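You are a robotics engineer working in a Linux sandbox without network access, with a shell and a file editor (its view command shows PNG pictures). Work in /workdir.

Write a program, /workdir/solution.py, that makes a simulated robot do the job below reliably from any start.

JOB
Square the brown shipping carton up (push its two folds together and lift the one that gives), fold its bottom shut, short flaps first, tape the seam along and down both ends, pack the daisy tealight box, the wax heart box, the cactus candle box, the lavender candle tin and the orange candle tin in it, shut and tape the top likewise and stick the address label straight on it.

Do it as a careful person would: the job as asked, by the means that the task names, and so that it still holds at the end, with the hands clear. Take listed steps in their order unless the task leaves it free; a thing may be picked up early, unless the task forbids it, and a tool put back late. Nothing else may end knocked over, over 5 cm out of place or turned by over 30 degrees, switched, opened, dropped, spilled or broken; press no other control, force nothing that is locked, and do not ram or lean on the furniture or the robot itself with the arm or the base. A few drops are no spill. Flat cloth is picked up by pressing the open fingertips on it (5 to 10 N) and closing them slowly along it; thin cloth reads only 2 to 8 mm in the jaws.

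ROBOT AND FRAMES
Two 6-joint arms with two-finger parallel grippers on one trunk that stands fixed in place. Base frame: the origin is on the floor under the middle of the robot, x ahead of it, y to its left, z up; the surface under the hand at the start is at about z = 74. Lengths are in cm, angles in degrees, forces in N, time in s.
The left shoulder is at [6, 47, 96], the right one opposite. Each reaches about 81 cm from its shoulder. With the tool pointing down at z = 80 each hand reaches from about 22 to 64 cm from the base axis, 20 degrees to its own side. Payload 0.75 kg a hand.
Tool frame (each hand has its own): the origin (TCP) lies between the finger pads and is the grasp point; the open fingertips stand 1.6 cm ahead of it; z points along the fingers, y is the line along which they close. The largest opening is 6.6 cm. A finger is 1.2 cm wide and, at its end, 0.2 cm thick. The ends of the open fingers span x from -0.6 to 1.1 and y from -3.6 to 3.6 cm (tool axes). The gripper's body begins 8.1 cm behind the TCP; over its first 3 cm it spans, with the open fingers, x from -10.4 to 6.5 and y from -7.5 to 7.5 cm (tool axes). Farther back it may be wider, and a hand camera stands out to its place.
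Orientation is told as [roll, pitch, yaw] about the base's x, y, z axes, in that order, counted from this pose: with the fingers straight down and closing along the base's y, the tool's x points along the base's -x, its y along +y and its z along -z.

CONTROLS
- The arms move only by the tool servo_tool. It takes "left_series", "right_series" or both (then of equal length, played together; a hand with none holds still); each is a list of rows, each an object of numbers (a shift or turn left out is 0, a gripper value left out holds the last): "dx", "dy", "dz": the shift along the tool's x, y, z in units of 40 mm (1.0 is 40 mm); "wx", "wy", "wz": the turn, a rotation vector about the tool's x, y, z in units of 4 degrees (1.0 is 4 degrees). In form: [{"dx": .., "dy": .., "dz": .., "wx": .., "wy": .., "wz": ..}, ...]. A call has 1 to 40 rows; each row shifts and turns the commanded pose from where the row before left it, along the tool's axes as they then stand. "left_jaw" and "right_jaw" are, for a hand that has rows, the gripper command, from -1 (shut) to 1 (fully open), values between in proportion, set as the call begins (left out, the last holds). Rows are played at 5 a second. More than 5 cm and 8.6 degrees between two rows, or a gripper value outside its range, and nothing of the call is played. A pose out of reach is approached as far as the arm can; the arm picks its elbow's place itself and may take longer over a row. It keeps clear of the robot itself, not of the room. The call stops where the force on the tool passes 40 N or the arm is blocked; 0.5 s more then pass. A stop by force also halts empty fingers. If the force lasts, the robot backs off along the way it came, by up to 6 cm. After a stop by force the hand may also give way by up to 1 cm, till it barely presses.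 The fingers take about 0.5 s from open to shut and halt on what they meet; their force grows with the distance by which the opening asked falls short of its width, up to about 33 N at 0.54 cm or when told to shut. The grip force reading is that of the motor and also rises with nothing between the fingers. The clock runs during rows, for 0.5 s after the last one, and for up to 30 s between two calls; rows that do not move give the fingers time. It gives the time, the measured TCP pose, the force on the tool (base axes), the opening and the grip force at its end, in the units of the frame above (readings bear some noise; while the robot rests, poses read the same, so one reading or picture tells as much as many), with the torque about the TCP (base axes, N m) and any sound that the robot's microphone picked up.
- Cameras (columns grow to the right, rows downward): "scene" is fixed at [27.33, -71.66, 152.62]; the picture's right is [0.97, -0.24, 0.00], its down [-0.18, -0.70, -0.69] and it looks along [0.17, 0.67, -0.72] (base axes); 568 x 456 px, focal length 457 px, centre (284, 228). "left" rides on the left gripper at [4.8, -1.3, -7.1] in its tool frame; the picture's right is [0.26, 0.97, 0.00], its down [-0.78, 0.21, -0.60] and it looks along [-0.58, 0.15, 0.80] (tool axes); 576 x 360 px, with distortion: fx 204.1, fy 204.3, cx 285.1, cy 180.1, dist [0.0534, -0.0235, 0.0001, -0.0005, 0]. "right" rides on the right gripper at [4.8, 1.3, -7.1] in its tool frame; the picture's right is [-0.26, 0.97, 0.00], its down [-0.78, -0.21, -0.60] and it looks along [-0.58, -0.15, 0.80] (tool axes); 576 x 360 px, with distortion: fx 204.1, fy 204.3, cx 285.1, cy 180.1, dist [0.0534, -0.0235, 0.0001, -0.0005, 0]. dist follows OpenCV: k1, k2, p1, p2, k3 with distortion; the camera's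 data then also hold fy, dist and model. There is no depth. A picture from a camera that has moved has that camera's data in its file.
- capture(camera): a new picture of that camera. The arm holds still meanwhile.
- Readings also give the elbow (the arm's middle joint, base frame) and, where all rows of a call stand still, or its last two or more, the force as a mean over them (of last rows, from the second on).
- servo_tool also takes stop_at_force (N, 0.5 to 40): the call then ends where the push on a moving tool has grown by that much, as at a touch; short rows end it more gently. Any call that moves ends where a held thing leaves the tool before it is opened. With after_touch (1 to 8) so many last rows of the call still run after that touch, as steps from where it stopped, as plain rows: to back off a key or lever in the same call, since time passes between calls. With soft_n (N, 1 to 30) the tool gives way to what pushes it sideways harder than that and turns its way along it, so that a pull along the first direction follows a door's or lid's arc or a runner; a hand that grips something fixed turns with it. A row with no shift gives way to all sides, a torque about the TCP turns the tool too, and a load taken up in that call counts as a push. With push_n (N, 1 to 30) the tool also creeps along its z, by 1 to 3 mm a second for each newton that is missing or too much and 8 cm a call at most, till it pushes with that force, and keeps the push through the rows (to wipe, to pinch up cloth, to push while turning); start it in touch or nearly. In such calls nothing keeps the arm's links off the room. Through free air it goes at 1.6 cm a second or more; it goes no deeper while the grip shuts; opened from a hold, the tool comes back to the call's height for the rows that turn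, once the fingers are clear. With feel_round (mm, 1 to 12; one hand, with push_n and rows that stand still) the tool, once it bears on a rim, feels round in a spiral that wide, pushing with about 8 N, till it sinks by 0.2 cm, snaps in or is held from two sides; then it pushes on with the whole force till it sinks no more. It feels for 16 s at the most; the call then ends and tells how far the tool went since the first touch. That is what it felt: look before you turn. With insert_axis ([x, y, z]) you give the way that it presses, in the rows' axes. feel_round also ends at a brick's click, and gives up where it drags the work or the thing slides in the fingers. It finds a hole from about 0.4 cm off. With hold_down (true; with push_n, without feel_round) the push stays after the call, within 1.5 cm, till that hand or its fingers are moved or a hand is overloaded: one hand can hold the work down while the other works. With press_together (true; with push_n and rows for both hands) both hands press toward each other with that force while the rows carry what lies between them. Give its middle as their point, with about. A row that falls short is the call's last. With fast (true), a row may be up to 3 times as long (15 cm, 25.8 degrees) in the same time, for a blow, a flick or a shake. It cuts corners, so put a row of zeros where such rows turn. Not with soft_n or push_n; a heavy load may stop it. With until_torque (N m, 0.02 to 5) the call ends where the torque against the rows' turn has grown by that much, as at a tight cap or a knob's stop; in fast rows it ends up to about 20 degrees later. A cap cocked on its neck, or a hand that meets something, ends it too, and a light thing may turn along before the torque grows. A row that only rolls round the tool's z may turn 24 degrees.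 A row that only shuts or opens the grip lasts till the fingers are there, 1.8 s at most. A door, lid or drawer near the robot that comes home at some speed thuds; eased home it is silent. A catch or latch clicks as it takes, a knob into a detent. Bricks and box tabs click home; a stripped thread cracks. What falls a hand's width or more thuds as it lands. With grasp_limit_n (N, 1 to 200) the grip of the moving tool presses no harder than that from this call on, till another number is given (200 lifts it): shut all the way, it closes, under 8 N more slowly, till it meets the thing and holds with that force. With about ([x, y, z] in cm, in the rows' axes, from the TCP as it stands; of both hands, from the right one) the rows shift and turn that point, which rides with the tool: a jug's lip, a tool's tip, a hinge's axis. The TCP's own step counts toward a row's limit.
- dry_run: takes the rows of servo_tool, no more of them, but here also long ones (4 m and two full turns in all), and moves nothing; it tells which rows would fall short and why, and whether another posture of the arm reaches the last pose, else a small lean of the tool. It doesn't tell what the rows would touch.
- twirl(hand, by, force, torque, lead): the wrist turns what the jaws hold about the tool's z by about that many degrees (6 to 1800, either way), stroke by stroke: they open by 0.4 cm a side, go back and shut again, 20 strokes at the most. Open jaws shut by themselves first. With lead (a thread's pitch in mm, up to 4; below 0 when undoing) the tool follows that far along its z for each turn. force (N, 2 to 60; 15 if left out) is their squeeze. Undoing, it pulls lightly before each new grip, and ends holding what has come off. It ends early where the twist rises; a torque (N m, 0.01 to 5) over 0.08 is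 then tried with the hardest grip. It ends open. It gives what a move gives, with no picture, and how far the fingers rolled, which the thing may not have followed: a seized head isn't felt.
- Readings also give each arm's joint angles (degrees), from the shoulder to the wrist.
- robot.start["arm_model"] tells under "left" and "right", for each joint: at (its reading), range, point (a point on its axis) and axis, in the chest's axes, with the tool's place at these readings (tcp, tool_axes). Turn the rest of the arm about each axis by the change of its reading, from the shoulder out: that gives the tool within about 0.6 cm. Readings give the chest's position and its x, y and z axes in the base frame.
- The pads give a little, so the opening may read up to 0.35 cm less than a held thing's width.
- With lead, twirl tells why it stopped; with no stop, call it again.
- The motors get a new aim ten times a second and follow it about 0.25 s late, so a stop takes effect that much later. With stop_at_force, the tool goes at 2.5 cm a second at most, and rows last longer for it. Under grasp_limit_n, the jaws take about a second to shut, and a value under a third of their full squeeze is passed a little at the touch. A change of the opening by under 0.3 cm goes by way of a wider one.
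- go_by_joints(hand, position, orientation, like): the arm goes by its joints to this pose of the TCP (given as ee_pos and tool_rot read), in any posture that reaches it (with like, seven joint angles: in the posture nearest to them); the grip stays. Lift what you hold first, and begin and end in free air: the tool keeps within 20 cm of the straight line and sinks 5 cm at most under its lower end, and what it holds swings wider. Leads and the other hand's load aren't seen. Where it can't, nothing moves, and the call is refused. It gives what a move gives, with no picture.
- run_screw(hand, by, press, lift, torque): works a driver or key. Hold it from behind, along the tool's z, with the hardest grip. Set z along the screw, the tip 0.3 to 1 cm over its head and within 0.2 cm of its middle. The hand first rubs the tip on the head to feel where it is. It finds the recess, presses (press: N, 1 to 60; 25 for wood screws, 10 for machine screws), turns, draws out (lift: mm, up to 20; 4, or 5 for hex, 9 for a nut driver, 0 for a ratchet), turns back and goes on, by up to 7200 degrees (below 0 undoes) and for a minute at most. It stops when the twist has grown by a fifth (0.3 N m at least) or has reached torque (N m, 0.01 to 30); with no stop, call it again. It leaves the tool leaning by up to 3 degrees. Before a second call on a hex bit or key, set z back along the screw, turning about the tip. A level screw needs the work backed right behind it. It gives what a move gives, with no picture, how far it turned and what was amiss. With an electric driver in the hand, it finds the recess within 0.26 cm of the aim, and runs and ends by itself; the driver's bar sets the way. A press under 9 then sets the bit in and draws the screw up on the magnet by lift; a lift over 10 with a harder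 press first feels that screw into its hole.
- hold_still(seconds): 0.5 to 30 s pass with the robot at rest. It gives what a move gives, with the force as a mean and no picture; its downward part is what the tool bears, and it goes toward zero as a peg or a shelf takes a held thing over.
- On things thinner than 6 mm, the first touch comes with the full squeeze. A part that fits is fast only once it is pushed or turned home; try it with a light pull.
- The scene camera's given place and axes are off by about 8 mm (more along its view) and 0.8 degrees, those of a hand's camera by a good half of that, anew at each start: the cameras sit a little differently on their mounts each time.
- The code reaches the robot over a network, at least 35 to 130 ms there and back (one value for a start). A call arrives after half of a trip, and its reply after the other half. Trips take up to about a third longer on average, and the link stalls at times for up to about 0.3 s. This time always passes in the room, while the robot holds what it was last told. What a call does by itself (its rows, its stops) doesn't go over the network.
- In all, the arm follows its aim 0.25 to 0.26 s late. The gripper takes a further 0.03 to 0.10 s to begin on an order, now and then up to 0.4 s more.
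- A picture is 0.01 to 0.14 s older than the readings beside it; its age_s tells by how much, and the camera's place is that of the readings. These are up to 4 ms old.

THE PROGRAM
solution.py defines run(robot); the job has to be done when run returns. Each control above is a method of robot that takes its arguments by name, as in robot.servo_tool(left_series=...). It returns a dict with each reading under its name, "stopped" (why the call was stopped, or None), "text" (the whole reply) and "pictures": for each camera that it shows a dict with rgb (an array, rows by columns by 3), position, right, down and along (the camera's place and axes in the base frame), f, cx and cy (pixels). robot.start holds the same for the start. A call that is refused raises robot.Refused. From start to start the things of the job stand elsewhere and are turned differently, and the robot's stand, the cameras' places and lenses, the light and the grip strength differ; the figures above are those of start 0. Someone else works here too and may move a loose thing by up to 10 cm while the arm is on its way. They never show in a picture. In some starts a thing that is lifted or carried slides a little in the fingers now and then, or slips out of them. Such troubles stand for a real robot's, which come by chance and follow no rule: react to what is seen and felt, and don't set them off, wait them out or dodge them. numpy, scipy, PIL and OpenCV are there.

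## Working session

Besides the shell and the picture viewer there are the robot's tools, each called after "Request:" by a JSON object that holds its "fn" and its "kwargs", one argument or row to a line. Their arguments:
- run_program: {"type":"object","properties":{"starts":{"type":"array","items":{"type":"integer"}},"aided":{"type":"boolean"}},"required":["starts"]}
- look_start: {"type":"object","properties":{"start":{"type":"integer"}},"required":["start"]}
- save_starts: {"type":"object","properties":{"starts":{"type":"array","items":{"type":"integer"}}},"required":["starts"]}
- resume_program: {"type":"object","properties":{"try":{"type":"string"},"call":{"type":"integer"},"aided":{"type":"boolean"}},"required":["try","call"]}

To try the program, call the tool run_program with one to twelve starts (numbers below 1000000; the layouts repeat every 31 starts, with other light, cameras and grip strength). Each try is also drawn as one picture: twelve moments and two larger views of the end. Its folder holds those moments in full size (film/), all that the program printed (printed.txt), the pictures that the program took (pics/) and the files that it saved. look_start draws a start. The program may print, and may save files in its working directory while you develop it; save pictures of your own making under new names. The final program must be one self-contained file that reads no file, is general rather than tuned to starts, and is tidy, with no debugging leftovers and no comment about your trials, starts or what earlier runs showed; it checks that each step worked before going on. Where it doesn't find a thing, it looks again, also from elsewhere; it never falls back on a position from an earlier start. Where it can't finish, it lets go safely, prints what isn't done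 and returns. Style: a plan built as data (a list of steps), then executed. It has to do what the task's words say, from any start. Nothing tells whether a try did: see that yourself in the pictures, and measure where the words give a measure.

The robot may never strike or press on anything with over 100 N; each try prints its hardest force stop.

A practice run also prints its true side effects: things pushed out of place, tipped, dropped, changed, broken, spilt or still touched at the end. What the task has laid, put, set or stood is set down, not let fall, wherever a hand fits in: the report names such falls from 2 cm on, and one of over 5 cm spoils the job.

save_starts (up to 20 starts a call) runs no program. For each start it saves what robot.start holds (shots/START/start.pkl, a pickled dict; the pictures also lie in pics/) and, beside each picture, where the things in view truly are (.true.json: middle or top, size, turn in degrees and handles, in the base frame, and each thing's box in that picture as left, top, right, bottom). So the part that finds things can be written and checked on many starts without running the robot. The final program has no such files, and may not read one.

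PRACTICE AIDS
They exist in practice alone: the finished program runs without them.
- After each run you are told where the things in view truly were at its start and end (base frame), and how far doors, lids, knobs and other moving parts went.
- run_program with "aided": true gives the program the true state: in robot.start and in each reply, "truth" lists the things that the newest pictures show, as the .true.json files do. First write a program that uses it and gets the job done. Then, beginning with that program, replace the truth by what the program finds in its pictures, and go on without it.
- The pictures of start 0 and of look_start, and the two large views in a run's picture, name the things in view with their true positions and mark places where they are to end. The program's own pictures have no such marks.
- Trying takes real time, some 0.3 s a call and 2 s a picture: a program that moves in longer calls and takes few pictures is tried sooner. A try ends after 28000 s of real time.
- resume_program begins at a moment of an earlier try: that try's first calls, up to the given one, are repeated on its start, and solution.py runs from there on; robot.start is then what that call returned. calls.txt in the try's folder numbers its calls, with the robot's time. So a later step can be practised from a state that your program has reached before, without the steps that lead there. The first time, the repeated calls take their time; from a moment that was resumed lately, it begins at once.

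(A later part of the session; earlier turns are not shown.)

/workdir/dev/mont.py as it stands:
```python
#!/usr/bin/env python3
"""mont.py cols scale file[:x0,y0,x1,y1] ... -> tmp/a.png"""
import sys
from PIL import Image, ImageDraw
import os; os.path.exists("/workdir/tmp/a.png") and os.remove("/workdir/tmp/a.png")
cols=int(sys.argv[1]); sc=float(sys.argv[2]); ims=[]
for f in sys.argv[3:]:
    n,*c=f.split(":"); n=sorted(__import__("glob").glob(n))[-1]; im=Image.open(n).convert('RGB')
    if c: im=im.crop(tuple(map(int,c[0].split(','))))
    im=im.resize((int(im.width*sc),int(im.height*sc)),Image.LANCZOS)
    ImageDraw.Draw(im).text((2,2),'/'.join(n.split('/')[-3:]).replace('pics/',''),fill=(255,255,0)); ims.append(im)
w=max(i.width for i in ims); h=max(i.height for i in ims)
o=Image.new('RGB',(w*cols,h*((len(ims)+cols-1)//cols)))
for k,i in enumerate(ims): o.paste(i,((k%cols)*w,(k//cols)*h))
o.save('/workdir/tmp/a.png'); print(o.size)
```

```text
truly, parts that move: brown shipping carton back wall turns from 90 (shut) to 0 (open) degrees: 178 at the start, 45 to 178 on the way, 90.3 at the end; brown shipping carton back bottom flap turns from 90 (shut) to 0 (open) degrees: 0 at the start, 0 to 90.4 on the way, 90 at the end; brown shipping carton back top flap turns from 90 (shut) to 0 (open) degrees: 0 at the start, -88.9 to 90.3 on the way, 90.2 at the end; brown shipping carton right bottom flap turns from 90 (shut) to 0 (open) degrees: -0 at the start, -0 to 154.5 on the way, 89.8 at the end; brown shipping carton right top flap turns from 90 (shut) to 0 (open) degrees: -0 at the start, -0 to 139.3 on the way, 89.9 at the end; brown shipping carton left wall turns from 90 (shut) to 0 (open) degrees: 2 at the start, 2 to 135 on the way, 89.7 at the end; brown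 shipping carton front bottom flap turns from 90 (shut) to 0 (open) degrees: 0 at the start, 0 to 90.5 on the way, 90 at the end; brown shipping carton front top flap turns from 90 (shut) to 0 (open) degrees: 0 at the start, -82 to 90.3 on the way, 90.2 at the end
Could not square the carton up: the left hand does not get down to the table.
Could not pack the cactus candle box: the cactus candle box has been moved.
The carton is packed, taped and labelled.

start 145: the program ran to its end; ended at 1607 s after 774 calls; force stops 1, the hardest at 45 N; side effects: parcel label is still touched; picture: runs/098_start145/film.png
truly, at the start (base frame, cm): brown shipping carton middle [51.1, -18.5, 74.2], turned -96.0 degrees; daisy tealight box middle [40.4, 10.0, 75.2], turned 85.0 degrees; brown shipping carton inside top [46.7, -18.0, 82.8], turned -96.0 degrees; wax heart box middle [30.9, 9.6, 75.3], turned -54.0 degrees; cactus candle box middle [32.2, -2.2, 76.0], turned -49.0 degrees; lavender candle tin middle [47.1, -1.5, 75.9], turned -106.0 degrees; orange candle tin middle [51.3, 14.8, 75.9], turned 28.0 degrees; address label middle [55.8, 3.0, 81.5], turned -90.0 degrees; brown shipping carton left bottom flap middle [42.6, -14.1, 74.9], turned to 0.0 degrees (shut 90.0, open 0.0); brown shipping carton front bottom flap middle [41.8, -17.5, 74.2], turned to 0.0 degrees (shut 90.0, open 0.0); brown shipping carton back bottom flap middle [40.1, -34.4, 75.2], turned to 0.0 degrees (shut 90.0, open 0.0); brown shipping carton left wall middle [51.5, -15.0, 74.9], turned to 2.0 degrees (shut 90.0, open 0.0); brown shipping carton right bottom flap middle [40.1, -38.0, 74.5], turned to -0.0 degrees (shut 90.0, open 0.0); label feeder middle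 [58.4, 3.0, 77.7], turned -90.0 degrees; brown shipping carton back wall middle [49.4, -35.4, 75.2], turned to 178.0 degrees (shut 90.0, open 0.0); brown shipping carton left top flap middle [60.4, -15.9, 74.9], turned to 0.0 degrees (shut 90.0, open 0.0)
truly, at the end (base frame, cm): brown shipping carton middle [46.1, -11.2, 79.2], turned -49.0 degrees; address label middle [36.7, 43.1, 104.1], turned 2.0 degrees; brown shipping carton back top flap middle [36.3, -19.8, 84.3], turned to 90.3 degrees (shut 90.0, open 0.0); brown shipping carton left top flap middle [34.4, -11.0, 83.9], turned to 90.0 degrees (shut 90.0, open 0.0); brown shipping carton back wall middle [33.1, -22.6, 79.2], turned to 89.9 degrees (shut 90.0, open 0.0); brown shipping carton right top flap middle [44.8, -22.8, 83.9], turned to 90.0 degrees (shut 90.0, open 0.0); brown shipping carton front top flap middle [42.9, -14.0, 84.3], turned to 90.2 degrees (shut 90.0, open 0.0); brown shipping carton left wall middle [31.5, -7.8, 79.2], turned to 90.1 degrees (shut 90.0, open 0.0); brown shipping carton right wall middle [47.6, -26.1, 79.2], turned to 90.1 degrees (shut 90.0, open 0.0)
truly, parts that move: brown shipping carton left bottom flap turns from 90 (shut) to 0 (open) degrees: 0 at the start, 0 to 146.5 on the way, 89.8 at the end; brown shipping carton front bottom flap turns from 90 (shut) to 0 (open) degrees: 0 at the start, 0 to 90.4 on the way, 90 at the end; brown shipping carton back bottom flap turns from 90 (shut) to 0 (open) degrees: 0 at the start, 0 to 90.4 on the way, 90 at the end; brown shipping carton left wall turns from 90 (shut) to 0 (open) degrees: 2 at the start, 2 to 135 on the way, 90.1 at the end; brown shipping carton right bottom flap turns from 90 (shut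) to 0 (open) degrees: -0 at the start, -0 to 148.1 on the way, 89.7 at the end; brown shipping carton back wall turns from 90 (shut) to 0 (open) degrees: 178 at the start, 45 to 178 on the way, 89.9 at the end; brown shipping carton left top flap turns from 90 (shut) to 0 (open) degrees: 0 at the start, -0.1 to 141.3 on the way, 90 at the end; brown shipping carton front top flap turns from 90 (shut) to 0 (open) degrees: 0 at the start, -84.6 to 90.3 on the way, 90.2 at the end
Could not put the tape gun back: a move ended early: stopped in row 26 (right hand): the force on the tool passed its limit at 45 N (the readings are from after the stop); the commanded pose is now the measured one.
Could not free the right hand: a move ended early: stopped in row 5 (right hand): the arm was blocked; the commanded pose is now the measured one.
Could not press the address label on: the label does not lie straight on the top.
Could not press the address label on: the label does not lie straight on the top.
Could not press the address label on: the label does not lie straight on the top.
Could not press the address label on: the label does not lie straight on the top.
Not done: press the address label on; take the hands clear.

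start 146: the program ran to its end; ended at 1378 s after 659 calls; force stops 0; side effects: none; picture: runs/098_start146/film.png
truly, at the start (base frame, cm): brown shipping carton middle [42.4, -0.6, 74.2], turned -91.0 degrees; daisy tealight box middle [42.6, 29.7, 75.2], turned -119.0 degrees; brown shipping carton inside top [37.9, -0.5, 82.8], turned -91.0 degrees; wax heart box middle [32.7, 27.5, 75.3], turned 169.0 degrees; cactus candle box middle [35.4, 17.6, 76.0], turned 12.0 degrees; lavender candle tin middle [44.1, 18.1, 75.9], turned 27.0 degrees; orange candle tin middle [60.9, 29.1, 75.9], turned 97.0 degrees; address label middle [57.5, 16.8, 81.5], turned -94.0 degrees; brown shipping carton back bottom flap middle [32.7, -17.4, 75.2], turned to 0.0 degrees (shut 90.0, open 0.0); brown shipping carton front bottom flap middle [33.0, -0.4, 74.2], turned to 0.0 degrees (shut 90.0, open 0.0); brown shipping carton left bottom flap middle [33.5, 3.1, 74.9], turned to 0.0 degrees (shut 90.0, open 0.0); brown shipping carton back wall middle [42.1, -17.6, 75.2], turned to 178.0 degrees (shut 90.0, open 0.0); brown shipping carton right bottom flap middle [33.0, -20.9, 74.5], turned to -0.0 degrees (shut 90.0, open 0.0); brown shipping carton left wall middle [42.5, 2.9, 74.9], turned to 2.0 degrees (shut 90.0, open 0.0); brown shipping carton back top flap middle [51.5, -17.8, 75.2], turned to 0.0 degrees (shut 90.0, open 0.0); brown shipping carton front top flap middle [51.8, -0.8, 74.2], turned to 0.0 degrees (shut 90.0, open 0.0)
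truly, at the end (base frame, cm): brown shipping carton middle [46.8, -11.3, 79.2], turned -49.0 degrees; address label middle [36.4, -18.2, 84.5], turned -139.0 degrees; brown shipping carton left top flap middle [35.1, -11.1, 83.9], turned to 90.0 degrees (shut 90.0, open 0.0); brown shipping carton back top flap middle [37.0, -19.9, 84.3], turned to 90.3 degrees (shut 90.0, open 0.0); brown shipping carton back wall middle [33.7, -22.7, 79.2], turned to 90.2 degrees (shut 90.0, open 0.0); brown shipping carton left wall middle [32.3, -7.8, 79.2], turned to 89.8 degrees (shut 90.0, open 0.0); brown shipping carton front top flap middle [43.6, -14.1, 84.3], turned to 90.2 degrees (shut 90.0, open 0.0); brown shipping carton right top flap middle [45.4, -23.0, 83.9], turned to 90.0 degrees (shut 90.0, open 0.0)
truly, parts that move: brown shipping carton back bottom flap turns from 90 (shut) to 0 (open) degrees: 0 at the start, 0 to 90.3 on the way, 90 at the end; brown shipping carton front bottom flap turns from 90 (shut) to 0 (open) degrees: 0 at the start, 0 to 90.3 on the way, 90 at the end; brown shipping carton left bottom flap turns from 90 (shut) to 0 (open) degrees: 0 at the start, 0 to 147.3 on the way, 89.7 at the end; brown shipping carton back wall turns from 90 (shut) to 0 (open) degrees: 178 at the start, 45 to 178 on the way, 90.2 at the end; brown shipping carton right bottom flap turns from 90 (shut) to 0 (open) degrees: -0 at the start, -0 to 148.1 on the way, 89.7 at the end; brown shipping carton left wall turns from 90 (shut) to 0 (open) degrees: 2 at the start, 2 to 135 on the way, 89.8 at the end; brown shipping carton back top flap turns from 90 (shut) to 0 (open) degrees: 0 at the start, -91.1 to 90.3 on the way, 90.3 at the end; brown shipping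 carton front top flap turns from 90 (shut) to 0 (open) degrees: 0 at the start, -87.5 to 90.3 on the way, 90.2 at the end
The carton is packed, taped and labelled.

start 147: the program ran to its end; ended at 1340 s after 636 calls; force stops 0; side effects: none; picture: runs/098_start147/film.png
truly, at the start (base frame, cm): brown shipping carton middle [33.6, -16.0, 74.2], turned -75.0 degrees; daisy tealight box middle [36.7, 13.6, 75.2], turned 92.0 degrees; brown shipping carton inside top [29.3, -17.1, 82.8], turned -75.0 degrees; wax heart box middle [29.1, 18.8, 75.3], turned -86.0 degrees; cactus candle box middle [30.8, 4.1, 76.0], turned 165.0 degrees; lavender candle tin middle [39.9, 4.4, 75.9], turned 172.0 degrees; orange candle tin middle [51.8, 20.1, 75.9], turned 46.0 degrees; address label middle [49.1, 7.5, 81.5], turned -90.0 degrees; label feeder middle [51.7, 7.5, 77.7], turned -90.0 degrees; brown shipping carton left bottom flap middle [24.0, -14.9, 74.9], turned to 0.0 degrees (shut 90.0, open 0.0); brown shipping carton left wall middle [32.7, -12.6, 74.9], turned to 2.0 degrees (shut 90.0, open 0.0); brown shipping carton front bottom flap middle [24.6, -18.4, 74.2], turned to 0.0 degrees (shut 90.0, open 0.0); brown shipping carton left top flap middle [41.4, -10.2, 74.9], turned to 0.0 degrees (shut 90.0, open 0.0); brown shipping carton front top flap middle [42.7, -13.5, 74.2], turned to 0.0 degrees (shut 90.0, open 0.0); brown shipping carton back bottom flap middle [29.1, -34.8, 75.2], turned to 0.0 degrees (shut 90.0, open 0.0); brown shipping carton back wall middle [38.1, -32.3, 75.2], turned to 178.0 degrees (shut 90.0, open 0.0)
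truly, at the end (base frame, cm): brown shipping carton middle [46.7, -10.1, 79.2], turned -48.0 degrees; address label middle [36.2, -17.5, 84.5], turned -138.0 degrees; brown shipping carton back top flap middle [37.1, -19.0, 84.3], turned to 90.3 degrees (shut 90.0, open 0.0); brown shipping carton left top flap middle [35.0, -10.2, 83.9], turned to 90.0 degrees (shut 90.0, open 0.0); brown shipping carton back wall middle [33.9, -21.9, 79.2], turned to 90.4 degrees (shut 90.0, open 0.0); brown shipping carton left wall middle [32.1, -7.0, 79.2], turned to 89.6 degrees (shut 90.0, open 0.0); brown shipping carton front top flap middle [43.5, -13.0, 84.3], turned to 90.2 degrees (shut 90.0, open 0.0); brown shipping carton right top flap middle [45.6, -21.8, 83.9], turned to 90.0 degrees (shut 90.0, open 0.0)
truly, parts that move: brown shipping carton left bottom flap turns from 90 (shut) to 0 (open) degrees: 0 at the start, 0 to 146.9 on the way, 89.7 at the end; brown shipping carton left wall turns from 90 (shut) to 0 (open) degrees: 2 at the start, 2 to 135 on the way, 89.6 at the end; brown shipping carton front bottom flap turns from 90 (shut) to 0 (open) degrees: 0 at the start, 0 to 90.5 on the way, 90 at the end; brown shipping carton left top flap turns from 90 (shut) to 0 (open) degrees: 0 at the start, -0.3 to 141.4 on the way, 90 at the end; brown shipping carton front top flap turns from 90 (shut) to 0 (open) degrees: 0 at the start, -84 to 90.3 on the way, 90.2 at the end; brown shipping carton back bottom flap turns from 90 (shut) to 0 (open) degrees: 0 at the start, 0 to 90.4 on the way, 90 at the end; brown shipping carton back wall turns from 90 (shut) to 0 (open) degrees: 178 at the start, 45 to 178 on the way, 90.4 at the end; brown shipping carton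 back top flap turns from 90 (shut) to 0 (open) degrees: 0 at the start, -92 to 90.3 on the way, 90.3 at the end
The carton is packed, taped and labelled.

start 148: the program ran to its end; ended at 1509 s after 715 calls; force stops 0; side effects: none; picture: runs/098_start148/film.png
truly, at the start (base frame, cm): brown shipping carton middle [44.4, -6.3, 74.2], turned -89.0 degrees; daisy tealight box middle [50.2, 30.9, 75.2], turned -7.0 degrees; brown shipping carton inside top [39.9, -6.3, 82.8], turned -89.0 degrees; wax heart box middle [37.9, 27.1, 75.3], turned -48.0 degrees; cactus candle box middle [34.7, 13.4, 76.0], turned 159.0 degrees; lavender candle tin middle [43.2, 12.8, 75.9], turned 151.0 degrees; orange candle tin middle [72.4, 30.1, 75.9], turned -179.0 degrees; address label middle [60.8, 16.5, 81.5], turned -77.0 degrees; brown shipping carton left bottom flap middle [35.3, -2.8, 74.9], turned to 0.0 degrees (shut 90.0, open 0.0); brown shipping carton front bottom flap middle [35.0, -6.3, 74.2], turned to 0.0 degrees (shut 90.0, open 0.0); brown shipping carton left wall middle [44.3, -2.7, 74.9], turned to 2.0 degrees (shut 90.0, open 0.0); brown shipping carton back bottom flap middle [35.1, -23.3, 75.2], turned to 0.0 degrees (shut 90.0, open 0.0); brown shipping carton back wall middle [44.5, -23.2, 75.2], turned to 178.0 degrees (shut 90.0, open 0.0); brown shipping carton left top flap middle [53.3, -2.7, 74.9], turned to 0.0 degrees (shut 90.0, open 0.0); brown shipping carton right bottom flap middle [35.6, -26.8, 74.5], turned to -0.0 degrees (shut 90.0, open 0.0); brown shipping carton front top flap middle [53.7, -6.2, 74.2], turned to 0.0 degrees (shut 90.0, open 0.0)
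truly, at the end (base frame, cm): brown shipping carton middle [46.6, -11.2, 79.2], turned -49.0 degrees; address label middle [35.9, -17.8, 84.5], turned -139.0 degrees; brown shipping carton back top flap middle [36.9, -19.8, 84.3], turned to 90.3 degrees (shut 90.0, open 0.0); brown shipping carton left top flap middle [34.9, -11.0, 83.9], turned to 90.0 degrees (shut 90.0, open 0.0); brown shipping carton back wall middle [33.6, -22.7, 79.2], turned to 90.3 degrees (shut 90.0, open 0.0); brown shipping carton right top flap middle [45.3, -22.8, 83.9], turned to 90.0 degrees (shut 90.0, open 0.0); brown shipping carton front top flap middle [43.4, -14.0, 84.3], turned to 90.2 degrees (shut 90.0, open 0.0); brown shipping carton left wall middle [32.1, -7.8, 79.2], turned to 89.7 degrees (shut 90.0, open 0.0); brown shipping carton right wall middle [48.2, -26.1, 79.2], turned to 89.7 degrees (shut 90.0, open 0.0)
truly, parts that move: brown shipping carton left bottom flap turns from 90 (shut) to 0 (open) degrees: 0 at the start, 0 to 146.8 on the way, 89.8 at the end; brown shipping carton front bottom flap turns from 90 (shut) to 0 (open) degrees: 0 at the start, 0 to 90.6 on the way, 90 at the end; brown shipping carton left wall turns from 90 (shut) to 0 (open) degrees: 2 at the start, 2 to 135 on the way, 89.7 at the end; brown shipping carton back bottom flap turns from 90 (shut) to 0 (open) degrees: 0 at the start, 0 to 90.5 on the way, 90 at the end; brown shipping carton back wall turns from 90 (shut) to 0 (open) degrees: 178 at the start, 45 to 178 on the way, 90.3 at the end; brown shipping carton left top flap turns from 90 (shut) to 0 (open) degrees: 0 at the start, 0 to 141.7 on the way, 90 at the end; brown shipping carton right bottom flap turns from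 90 (shut) to 0 (open) degrees: -0 at the start, -0 to 155.9 on the way, 89.8 at the end; brown shipping carton front top flap turns from 90 (shut) to 0 (open) degrees: 0 at the start, -82.2 to 90.3 on the way, 90.2 at the end
Could not tape the top: the tape has parted.
The carton is packed, taped and labelled.

start 149: the program ran to its end; ended at 1328 s after 623 calls; force stops 0; side effects: none; picture: runs/098_start149/film.png
truly, at the start (base frame, cm): brown shipping carton middle [39.3, -13.8, 74.2], turned -90.0 degrees; daisy tealight box middle [44.6, 23.4, 75.2], turned -91.0 degrees; brown shipping carton inside top [34.8, -13.8, 82.8], turned -90.0 degrees; wax heart box middle [36.4, 25.7, 75.3], turned 75.0 degrees; cactus candle box middle [32.4, 14.3, 76.0], turned -109.0 degrees; lavender candle tin middle [43.3, 10.6, 75.9], turned 161.0 degrees; orange candle tin middle [57.3, 26.3, 75.9], turned 52.0 degrees; address label middle [57.0, 12.8, 81.5], turned -96.0 degrees; brown shipping carton left bottom flap middle [30.3, -10.2, 74.9], turned to 0.0 degrees (shut 90.0, open 0.0); brown shipping carton left wall middle [39.3, -10.3, 74.9], turned to 2.0 degrees (shut 90.0, open 0.0); brown shipping carton front bottom flap middle [29.9, -13.8, 74.2], turned to 0.0 degrees (shut 90.0, open 0.0); brown shipping carton left top flap middle [48.3, -10.3, 74.9], turned to 0.0 degrees (shut 90.0, open 0.0); brown shipping carton front top flap middle [48.7, -13.8, 74.2], turned to 0.0 degrees (shut 90.0, open 0.0); label feeder middle [59.6, 12.6, 77.7], turned -96.0 degrees; brown shipping carton back bottom flap middle [29.9, -30.7, 75.2], turned to 0.0 degrees (shut 90.0, open 0.0); brown shipping carton back wall middle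 [39.3, -30.8, 75.2], turned to 178.0 degrees (shut 90.0, open 0.0)
truly, at the end (base frame, cm): brown shipping carton middle [46.5, -11.6, 79.2], turned -49.0 degrees; address label middle [36.0, -18.6, 84.5], turned -139.0 degrees; brown shipping carton right top flap middle [45.2, -23.3, 83.9], turned to 89.9 degrees (shut 90.0, open 0.0); brown shipping carton back top flap middle [36.8, -20.3, 84.3], turned to 90.1 degrees (shut 90.0, open 0.0); brown shipping carton right wall middle [48.1, -26.5, 79.2], turned to 89.5 degrees (shut 90.0, open 0.0); red tape gun middle [53.7, -53.9, 76.9], turned -25.0 degrees; brown shipping carton back wall middle [33.5, -23.2, 79.2], turned to 90.5 degrees (shut 90.0, open 0.0); brown shipping carton front top flap middle [43.3, -14.5, 84.3], turned to 90.2 degrees (shut 90.0, open 0.0); brown shipping carton left top flap middle [34.9, -11.5, 83.9], turned to 89.9 degrees (shut 90.0, open 0.0)
truly, parts that move: brown shipping carton left bottom flap turns from 90 (shut) to 0 (open) degrees: 0 at the start, 0 to 151.6 on the way, 89.7 at the end; brown shipping carton left wall turns from 90 (shut) to 0 (open) degrees: 2 at the start, 2 to 135 on the way, 89.5 at the end; brown shipping carton front bottom flap turns from 90 (shut) to 0 (open) degrees: 0 at the start, 0 to 90.4 on the way, 90 at the end; brown shipping carton left top flap turns from 90 (shut) to 0 (open) degrees: 0 at the start, 0 to 141.6 on the way, 89.9 at the end; brown shipping carton front top flap turns from 90 (shut) to 0 (open) degrees: 0 at the start, -85.5 to 90.3 on the way, 90.2 at the end; brown shipping carton back bottom flap turns from 90 (shut) to 0 (open) degrees: 0 at the start, 0 to 90.4 on the way, 90 at the end; brown shipping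 carton back wall turns from 90 (shut) to 0 (open) degrees: 178 at the start, 45 to 178 on the way, 90.5 at the end; brown shipping carton back top flap turns from 90 (shut) to 0 (open) degrees: 0 at the start, -88.9 to 90.3 on the way, 90.1 at the end
The carton is packed, taped and labelled.

start 152: the program ran to its end; ended at 1358 s after 651 calls; force stops 0; side effects: none; picture: runs/098_start152/film.png
truly, at the start (base frame, cm): brown shipping carton middle [48.3, -14.2, 74.2], turned -92.0 degrees; daisy tealight box middle [40.3, 17.0, 75.2], turned -87.0 degrees; brown shipping carton inside top [43.8, -14.0, 82.8], turned -92.0 degrees; wax heart box middle [31.8, 16.5, 75.3], turned -87.0 degrees; cactus candle box middle [32.3, 5.5, 76.0], turned -87.0 degrees; lavender candle tin middle [45.0, 4.8, 75.9], turned 164.0 degrees; orange candle tin middle [50.7, 22.6, 75.9], turned 128.0 degrees; address label middle [55.8, 8.0, 81.5], turned -90.0 degrees; brown shipping carton front bottom flap middle [38.9, -13.8, 74.2], turned to 0.0 degrees (shut 90.0, open 0.0); brown shipping carton left bottom flap middle [39.4, -10.3, 74.9], turned to 0.0 degrees (shut 90.0, open 0.0); label feeder middle [58.4, 8.0, 77.7], turned -90.0 degrees; brown shipping carton back bottom flap middle [38.3, -30.8, 75.2], turned to 0.0 degrees (shut 90.0, open 0.0); brown shipping carton left wall middle [48.4, -10.6, 74.9], turned to 2.0 degrees (shut 90.0, open 0.0); brown shipping carton right bottom flap middle [38.5, -34.3, 74.5], turned to -0.0 degrees (shut 90.0, open 0.0); brown shipping carton back wall middle [47.6, -31.1, 75.2], turned to 178.0 degrees (shut 90.0, open 0.0); brown shipping carton right wall middle [47.5, -34.7, 74.5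], turned to 2.0 degrees (shut 90.0, open 0.0)
truly, at the end (base frame, cm): brown shipping carton middle [47.0, -11.5, 79.2], turned -49.0 degrees; address label middle [36.1, -18.3, 84.5], turned -140.0 degrees; brown shipping carton back top flap middle [37.2, -20.1, 84.3], turned to 90.3 degrees (shut 90.0, open 0.0); brown shipping carton left top flap middle [35.3, -11.2, 83.9], turned to 90.0 degrees (shut 90.0, open 0.0); brown shipping carton back wall middle [33.9, -22.9, 79.2], turned to 90.2 degrees (shut 90.0, open 0.0); brown shipping carton right top flap middle [45.6, -23.2, 83.9], turned to 90.0 degrees (shut 90.0, open 0.0); brown shipping carton front top flap middle [43.8, -14.3, 84.3], turned to 90.2 degrees (shut 90.0, open 0.0); brown shipping carton left wall middle [32.5, -8.0, 79.2], turned to 89.8 degrees (shut 90.0, open 0.0); brown shipping carton right wall middle [48.4, -26.4, 79.2], turned to 89.8 degrees (shut 90.0, open 0.0)
truly, parts that move: brown shipping carton front bottom flap turns from 90 (shut) to 0 (open) degrees: 0 at the start, 0 to 90.4 on the way, 90 at the end; brown shipping carton left bottom flap turns from 90 (shut) to 0 (open) degrees: 0 at the start, 0 to 150.6 on the way, 89.7 at the end; brown shipping carton back bottom flap turns from 90 (shut) to 0 (open) degrees: 0 at the start, 0 to 90.4 on the way, 90 at the end; brown shipping carton left wall turns from 90 (shut) to 0 (open) degrees: 2 at the start, 2 to 135 on the way, 89.8 at the end; brown shipping carton right bottom flap turns from 90 (shut) to 0 (open) degrees: -0 at the start, -0 to 149 on the way, 89.8 at the end; brown shipping carton back wall turns from 90 (shut) to 0 (open) degrees: 178 at the start, 45 to 178 on the way, 90.2 at the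 end; brown shipping carton right wall turns from 90 (shut) to 0 (open) degrees: 2 at the start, 2 to 135 on the way, 89.8 at the end; brown shipping carton left top flap turns from 90 (shut) to 0 (open) degrees: 0 at the start, 0 to 141.5 on the way, 90 at the end
The carton is packed, taped and labelled.
```

View /workdir/runs/098_start143/film.png

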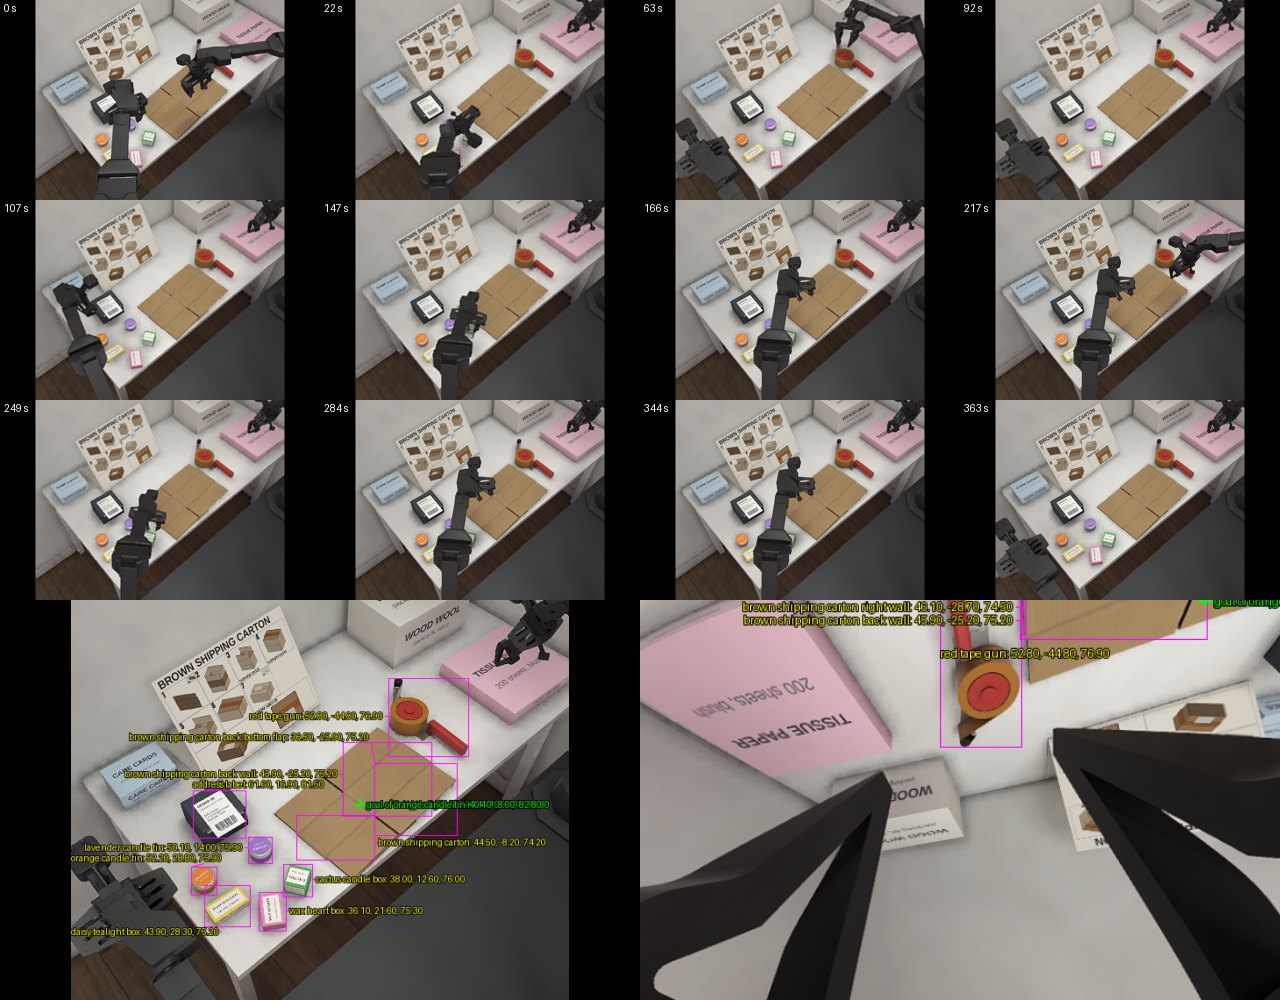

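```bash
cd /workdir; sed -n 30,90p runs/098_start143/calls.txt | cut -c1-200; ls runs/098_start143/pics | head -80 | tr '\n' ' '; sed -n 1,68p src/i_goods.py; sed -n 119,160p src/i_goods.py
```

```text
30 80.9 s capture
31 86.8 s servo_tool
32 86.8 s capture
33 92.5 s servo_tool
34 92.6 s capture
35 97.1 s servo_tool
36 97.2 s capture
37 97.3 s capture
38 100.6 s servo_tool
39 100.7 s capture
40 104.1 s servo_tool
41 104.2 s capture
42 107.3 s servo_tool
43 107.4 s capture
44 111.2 s servo_tool
45 111.3 s capture
46 111.4 s capture
47 114.9 s servo_tool
48 115.0 s capture
49 115.2 s capture
50 122.0 s servo_tool
51 125.2 s servo_tool
52 130.0 s servo_tool
53 130.1 s capture
54 131.5 s servo_tool
55 132.5 s servo_tool
56 132.6 s capture
57 134.4 s servo_tool
58 135.8 s servo_tool
59 137.4 s servo_tool
60 140.0 s servo_tool
61 142.4 s servo_tool
62 144.0 s servo_tool
63 146.6 s servo_tool
64 149.0 s servo_tool
65 150.4 s servo_tool
66 152.1 s servo_tool
67 154.7 s servo_tool
68 157.9 s servo_tool
69 158.0 s capture
70 158.2 s capture
71 158.3 s capture
72 162.1 s servo_tool
73 162.2 s capture
74 162.3 s capture
75 165.8 s servo_tool
76 165.9 s capture
77 169.2 s servo_tool
78 169.2 s capture
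79 172.1 s servo_tool
80 172.2 s capture
81 176.3 s servo_tool
82 176.4 s capture
83 176.5 s capture
84 182.5 s servo_tool
85 185.7 s servo_tool
86 190.5 s servo_tool
87 190.6 s capture
88 192.0 s servo_tool
89 192.1 s capture
90 193.9 s servo_tool
000_left.json 000_left.png 000_right.json 000_right.png 000_scene.json 000_scene.png 004_scene.json 004_scene.png 006_left.json 006_left.png 009_left.json 009_left.png 011_left.json 011_left.png 015_left.json 015_left.png 018_left.json 018_left.png 020_left.json 020_left.png 023_left.json 023_left.png 027_right.json 027_right.png 030_right.json 030_right.png 033_right.json 033_right.png 035_right.json 035_right.png 038_right.json 038_right.png 041_right.json 041_right.png 044_right.json 044_right.png 047_scene.json 047_scene.png 049_scene.json 049_scene.png 050_right.json 050_right.png 052_scene.json 052_scene.png 054_left.json 054_left.png 057_left.json 057_left.png 059_scene.json 059_scene.png 060_left.json 060_left.png 062_scene.json 062_scene.png 063_right.json 063_right.png 069_left.json 069_left.png 072_left.json 072_left.png 088_scene.json 088_scene.png 089_left.json 089_left.png 090_right.json 090_right.png 092_scene.json 092_scene.png 093_right.json 093_right.png 095_scene.json 095_scene.png 097_left.json 097_left.png 099_left.json 099_left.png 102_scene.json 102_scene.png 103_right.json 103_right.png # ---------------------------------------------------------------------------------------------------------------------
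# Packing and labelling
# ---------------------------------------------------------------------------------------------------------------------

ANY_LEAN = (0, 10, -10, 20, -20, 30, 40)


@dataclass
class Berth:
    """A good's place in the carton, and how the hand gets there between the walls."""
    landing: tuple  # x and y at which it comes down past the goods that are in already
    resting: tuple  # x and y at which it is set down
    home: tuple     # x and y to which it is then pushed
    heading: float  # toward which the fingers lean, from the carton's x
    leans: tuple    # of the fingers: the first for setting it down, any of them for picking it up


def hover_over(job, arm, thing, hover, opening):
    """Bring a hand to a pose near a thing, and measure the thing afresh from there."""
    job.body.travel(arm, hover, job.obstacles(), opening)
    views, expected = job.look(arm, scene=False), marks_on(thing.blocks())
    if not job.is_gone(thing, views):
        thing.pose = find_thing(job.screened(views, thing), thing, around(thing.pose.p, 3.6)) or thing.pose
        if cdist(marks_on(thing.blocks()), expected).min(1).max() < 1.6:
            return
    raise Trouble(f"the {thing.name} has been moved")


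def release(job, arm, *way_out, opening=WIDE, speed=8):
    job.body.set_jaws(arm, opening, 0.6)
    del job.held[arm]
    arm.load = arm.load[:0]
    job.body.move(arm, *way_out, speed=speed)
    job.body.anchor(arm)


def leaning(headings, lean):
    """Attitudes with level jaws and the fingers leaning toward the headings."""
    return turn(Z, headings) @ turn(Y, -lean) @ POINTING_DOWN


def grasp_place(good, middles, attitudes):
    return middles + good.height / 2 * Z - attitudes @ vec(0.45, 0, 0.6)


def grasp_headings(good, yaw):
    return yaw + np.arange(0, 360, max(good.yaws.stop, 15))


def grasp_ease(job, arm, good, middles, attitudes):
    """How easily a hand comes down on a good, for stacks of places of the good and attitudes of the hand."""
    places, obstacles = grasp_place(good, middles, attitudes), job.obstacles(good, TABLE_TOP)
    ease, q = job.body.ease(arm, places, attitudes, obstacles, WIDE)
    for height in (4.5, 9):
        fit = ease > TIGHT
        higher = job.body.ease(arm, places[fit] + height * Z, attitudes[fit], obstacles, WIDE)[0]
        ease[fit] = np.minimum(ease[fit], higher)
    return np.minimum(ease, AMPLE) - np.abs(q[:, 5]) / 600


def best_grasp(job, arm, good, leans):
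    """The ease, lean and attitude of the best grasp on a good where it stands."""
    options = [(lean, axes) for lean in leans for axes in leaning(grasp_headings(good, good.pose.yaw), lean)]
    leans, attitudes = map(np.array, zip(*options))
    ease = grasp_ease(job, arm, good, good.pose.p, attitudes)
    best = (ease - np.abs(leans) / 80).argmax()
    return ease[best], leans[best], attitudes[best]



def draw_out(job, good):
    """With the left hand's fingertips on its top, draw a good out of a corner that is too tight to grasp it in."""
    body, left, start = job.body, job.left, good.pose.p
    middles = around(start, 12, 1.5)
    middles = middles[(middles[:, 0] > job.edge + 5) & (middles[:, 1] < job.left_edge - 5)]
    outline, obstacles = marks_on(good.blocks()), job.obstacles(good, TABLE_TOP)
    room = np.min([gap_to(obstacles, outline + share * (middles - start)[:, None], 0) + 1 - share
                   for share in np.linspace(0.2, 1, 5)], 0)
    ease = np.max([grasp_ease(job, left, good, middles, leaning(np.full(len(middles), heading), 0))
                   for heading in grasp_headings(good, good.pose.yaw)], 0)
    way = middles[(np.minimum(room, ease) - np.linalg.norm(middles - start, axis=1) / 15).argmax()] - start
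    log('   draw out', start[:2], way[:2], np.minimum(room, ease).max().round(1))
    top = start + good.height * Z
    body.move(left, *prepare_drag(job, left, (top, top + way), 4), speed=3)
    body.anchor(left)
    good.pose = good.pose.shifted(way)
    job.face(left, good.pose.p)
    job.find(good, job.look(left))
    job.rest(left)


def hand_over(job, good, leans):
    """With the left hand, move a good to where the right hand can take it."""
    def taking(middles, yaws):
        return np.max([grasp_ease(job, job.right, good, middles, leaning(yaws + swing, max(leans)))
                       for swing in range(0, 360, max(good.yaws.stop, 45))], 0)

    job.rest(job.right)
    if best_grasp(job, job.left, good, ANY_LEAN)[0] < 0:
        draw_out(job, good)
    shift_good(job, job.left, good, taking)
    job.rest(job.left)


def make_room(job):
    """Move aside the goods that stand where the left hand will push the flat carton, or where the carton will stand."""
    zones = [Block(place_for(job, *place), (END + 2, HALF_WIDTH + 2.5, 9)) for place in (WORKING_PLACE, PACKING_PLACE)]
    zones.append(Block(place_for(job, *PACKING_PLACE), (END + 7, HALF_WIDTH + 9, 9)))
    if job.carton.flat:
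        zones += best_squaring(job).room
```

View /workdir/runs/098_start145/film.png

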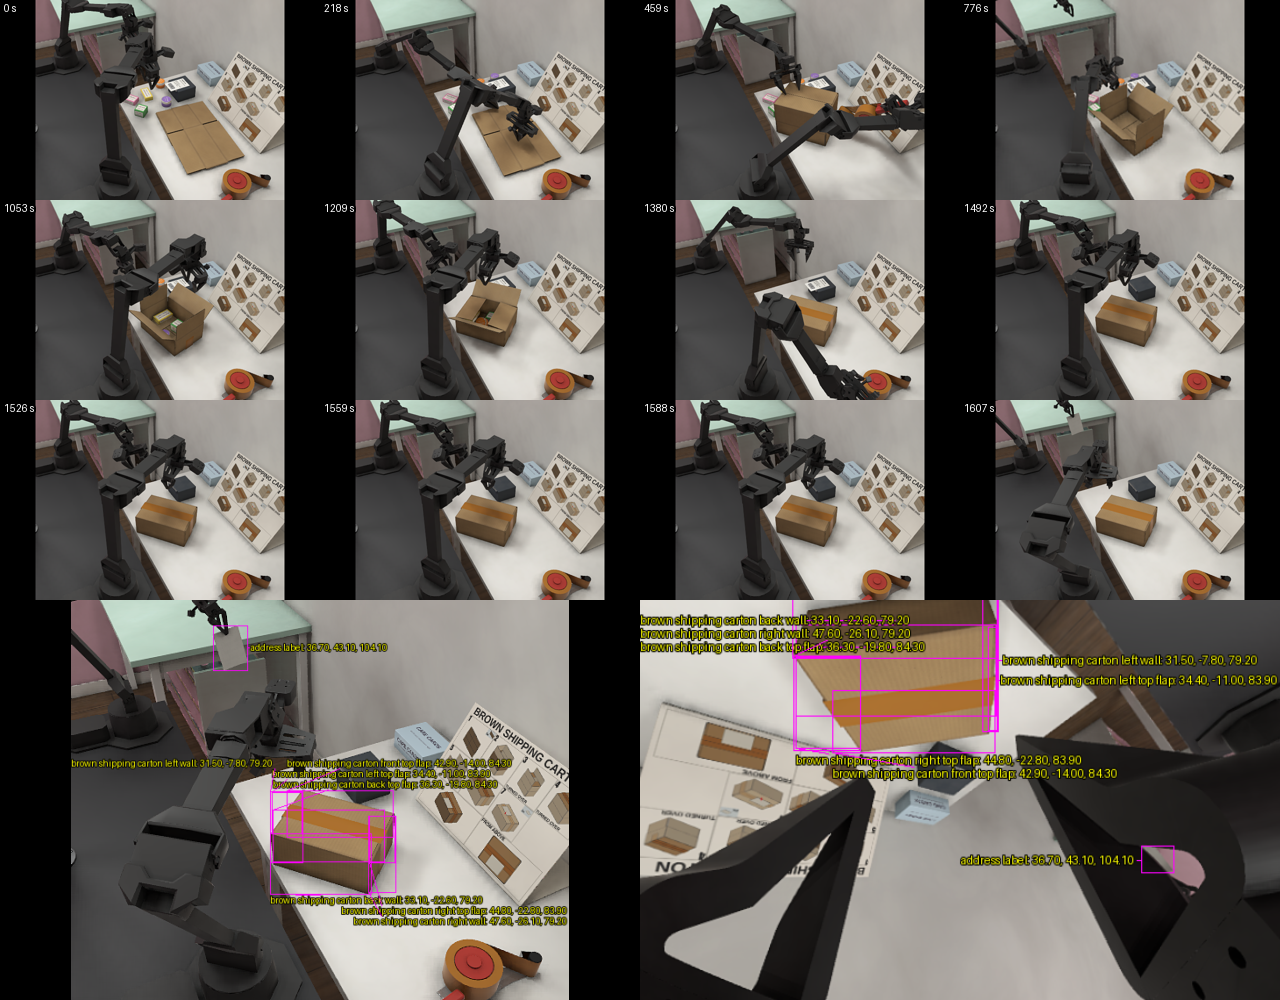

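```bash
cd /workdir && ls runs/098_start145/pics/*.png | tail -75 | xargs -n1 basename | tr '\n' ' '; sed -n 160,224p src/i_goods.py
```

```text
589_scene.png 590_left.png 591_right.png 594_scene.png 595_left.png 596_right.png 604_scene.png 605_left.png 606_right.png 610_scene.png 611_left.png 612_right.png 622_right.png 624_right.png 631_scene.png 632_left.png 633_right.png 666_scene.png 667_left.png 668_right.png 670_scene.png 672_left.png 674_left.png 679_scene.png 680_right.png 684_scene.png 685_left.png 686_right.png 689_left.png 690_right.png 693_scene.png 694_left.png 699_left.png 705_scene.png 706_right.png 708_right.png 712_scene.png 713_left.png 714_right.png 731_scene.png 732_left.png 733_right.png 736_scene.png 737_left.png 738_right.png 740_scene.png 741_right.png 743_scene.png 754_scene.png 755_left.png 756_right.png 759_scene.png 760_left.png 761_right.png 763_scene.png 764_right.png 766_scene.png 777_scene.png 778_left.png 779_right.png 782_scene.png 783_left.png 784_right.png 786_scene.png 787_right.png 789_scene.png 800_scene.png 801_left.png 802_right.png 805_scene.png 806_left.png 807_right.png 809_scene.png 810_right.png 812_scene.png         zones += best_squaring(job).room
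    for good in sorted(job.goods, key=lambda good: -good.pose.p[1]):
        def aside(middles, yaws):
            outline = middles[:, None] + marks_on(good.bulk)[::3] @ np.swapaxes(turn(Z, yaws), 1, 2)
            room = np.minimum(gap_to(zones, outline, 0), gap_to(job.obstacles(good, TABLE_TOP), outline, 1.5))
            return np.minimum(room, AMPLE) - np.abs(job.left_edge - 10 - middles[:, 1]) / 20

        if gap_to(zones, marks_on(good.blocks()), 0) < 0:
            job.rest(job.left, job.right)
            ease, arm = max(((best_grasp(job, arm, good, ANY_LEAN)[0], arm) for arm in job.body.arms),
                            key=lambda option: min(option[0], 0.5))
            if ease > 0:
                shift_good(job, arm, good, aside)


def lower_in(job, good, berth, lean):
    """Lower the good in the right hand, which holds it at a lean, into the carton until it bears on something."""
    body, right, pose = job.body, job.right, job.carton.pose
    axes = leaning(pose.yaw + berth.heading, berth.leans[0])
    middle = TABLE + FLOOR + good.height

    def over(spot, height):
        height += 2.5 * sin(abs(lean - berth.leans[0]))
        return Pose(grasp_place(good, vec(*pose(*spot, 0)[:2], middle + height), axes), axes)

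    entry = (0, 0.7 * berth.landing[1])
    body.travel(right, over(entry, 13), job.obstacles(good))
    job.confirm_carton()
    body.move(right, over(entry, 6.5), speed=8)
    body.settle(right, over(berth.landing, 4.8), 0.25)
    for spot, height in ((berth.landing, 3), (berth.resting, 2.8), (berth.resting, 1.3), (berth.resting, 0)):
        body.move(right, over(spot, height), speed=3)
        if body.lag(right)[2] > 0.8:
            break
    dbg(job, ('good', good, right, f'in {height}', 0))
    good.pose = level(*pose(*spot, 0)[:2], middle, pose.yaw + berth.heading)
    release(job, right, over(spot, height + 2.5), over(entry, 6.5), over(entry, 15),
            opening=min(body.width(right) + 1, WIDE))


def push_home(job, good, berth):
    """If a good in the carton is off its place, push it there with the shut fingers; tells whether it was pushed.

    The fingers rise on the way, which takes weight off the good, so that it does not drag the carton along.
    """
    body, right, pose = job.body, job.right, job.carton.pose
    outline = marks_on(good.blocks()) - good.pose.p
    room = vec(HALF_LENGTH, HALF_WIDTH) - (outline @ pose.R).max(0)[:2] - 0.3
    way = (pose(*np.clip(berth.home, -room, room), 0) - good.pose.p) * (1, 1, 0)
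    if np.linalg.norm(way) < 1.6:
        return False
    back = -unit(way)
    rear = vec(*good.pose.p[:2], TABLE + FLOOR) + (outline @ back).max() * back
    points = [rear + 1.2 * back + height * Z for height in (17, 10, 4, 0.5)] + [rear + way + 1.8 * Z]
    options = ATTITUDES[(ATTITUDES[:, 2, 2] < -0.7) & (ATTITUDES[..., 2] @ back < 0.1)]
    cost = angle_between(options, leaning(pose.yaw + berth.heading, berth.leans[0])) / 100
    obstacles = job.obstacles(TABLE_TOP, job.carton, good) + job.carton.blocks()[:8]
    attitudes, ease = choose_attitudes(right, [Stage(touching(point, back, options), options, obstacles, cost)
                                               for point in points], SHUT)
    log('   push', good.name[:6], pose.local(good.pose.p)[:2], (way @ pose.R)[:2], round(ease, 1))
    if ease < TIGHT or not job.carton.surrounds(points[0]):
        return False
    high, *descent, above, behind, home = (touch(point, back, axes).pose for point, axes in zip(points, attitudes))
    body.travel(right, high, job.obstacles(), SHUT)
    body.move(right, *descent, speed=8)
```

```bash
cd /workdir && P=runs/098_start145/pics; python3 dev/mont.py 3 1.1 $P/699_left.png $P/705_scene.png $P/706_right.png $P/708_right.png $P/712_scene.png $P/713_left.png $P/714_right.png $P/732_left.png $P/733_right.png; sed -n 655,705p runs/098_start145/calls.txt | tr '\n' ';'
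```

```text
(1899, 1503)
655 1409.6 s capture;656 1416.5 s servo_tool;657 1417.3 s servo_tool;658 1418.1 s servo_tool;659 1419.0 s servo_tool;660 1419.1 s capture;661 1420.7 s servo_tool;662 1422.3 s servo_tool;663 1426.8 s servo_tool;664 1430.4 s servo_tool;665 1432.9 s servo_tool;666 1433.0 s capture;667 1433.1 s capture;668 1436.2 s servo_tool;669 1436.4 s capture;670 1441.0 s servo_tool;671 1442.1 s servo_tool;672 1447.9 s servo_tool;673 1448.0 s capture;674 1448.2 s capture;675 1448.3 s capture;676 1453.5 s servo_tool;677 1456.9 s servo_tool;678 1458.4 s servo_tool;679 1465.8 s servo_tool;680 1467.0 s servo_tool;681 1469.2 s servo_tool;682 1470.9 s servo_tool;683 1471.9 s servo_tool;684 1473.9 s servo_tool;685 1475.0 s servo_tool;686 1477.0 s servo_tool;687 1478.0 s servo_tool;688 1480.8 s servo_tool;689 1482.1 s servo_tool;690 1484.9 s servo_tool;691 1486.0 s servo_tool;692 1486.1 s capture;693 1486.2 s capture;694 1486.3 s capture;695 1489.3 s servo_tool;696 1491.6 s servo_tool;697 1491.7 s capture;698 1491.8 s capture;699 1492.0 s capture;700 1495.7 s servo_tool;701 1495.8 s capture;702 1496.0 s capture;703 1500.7 s servo_tool;704 1500.8 s capture;705 1505.4 s servo_tool;
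```

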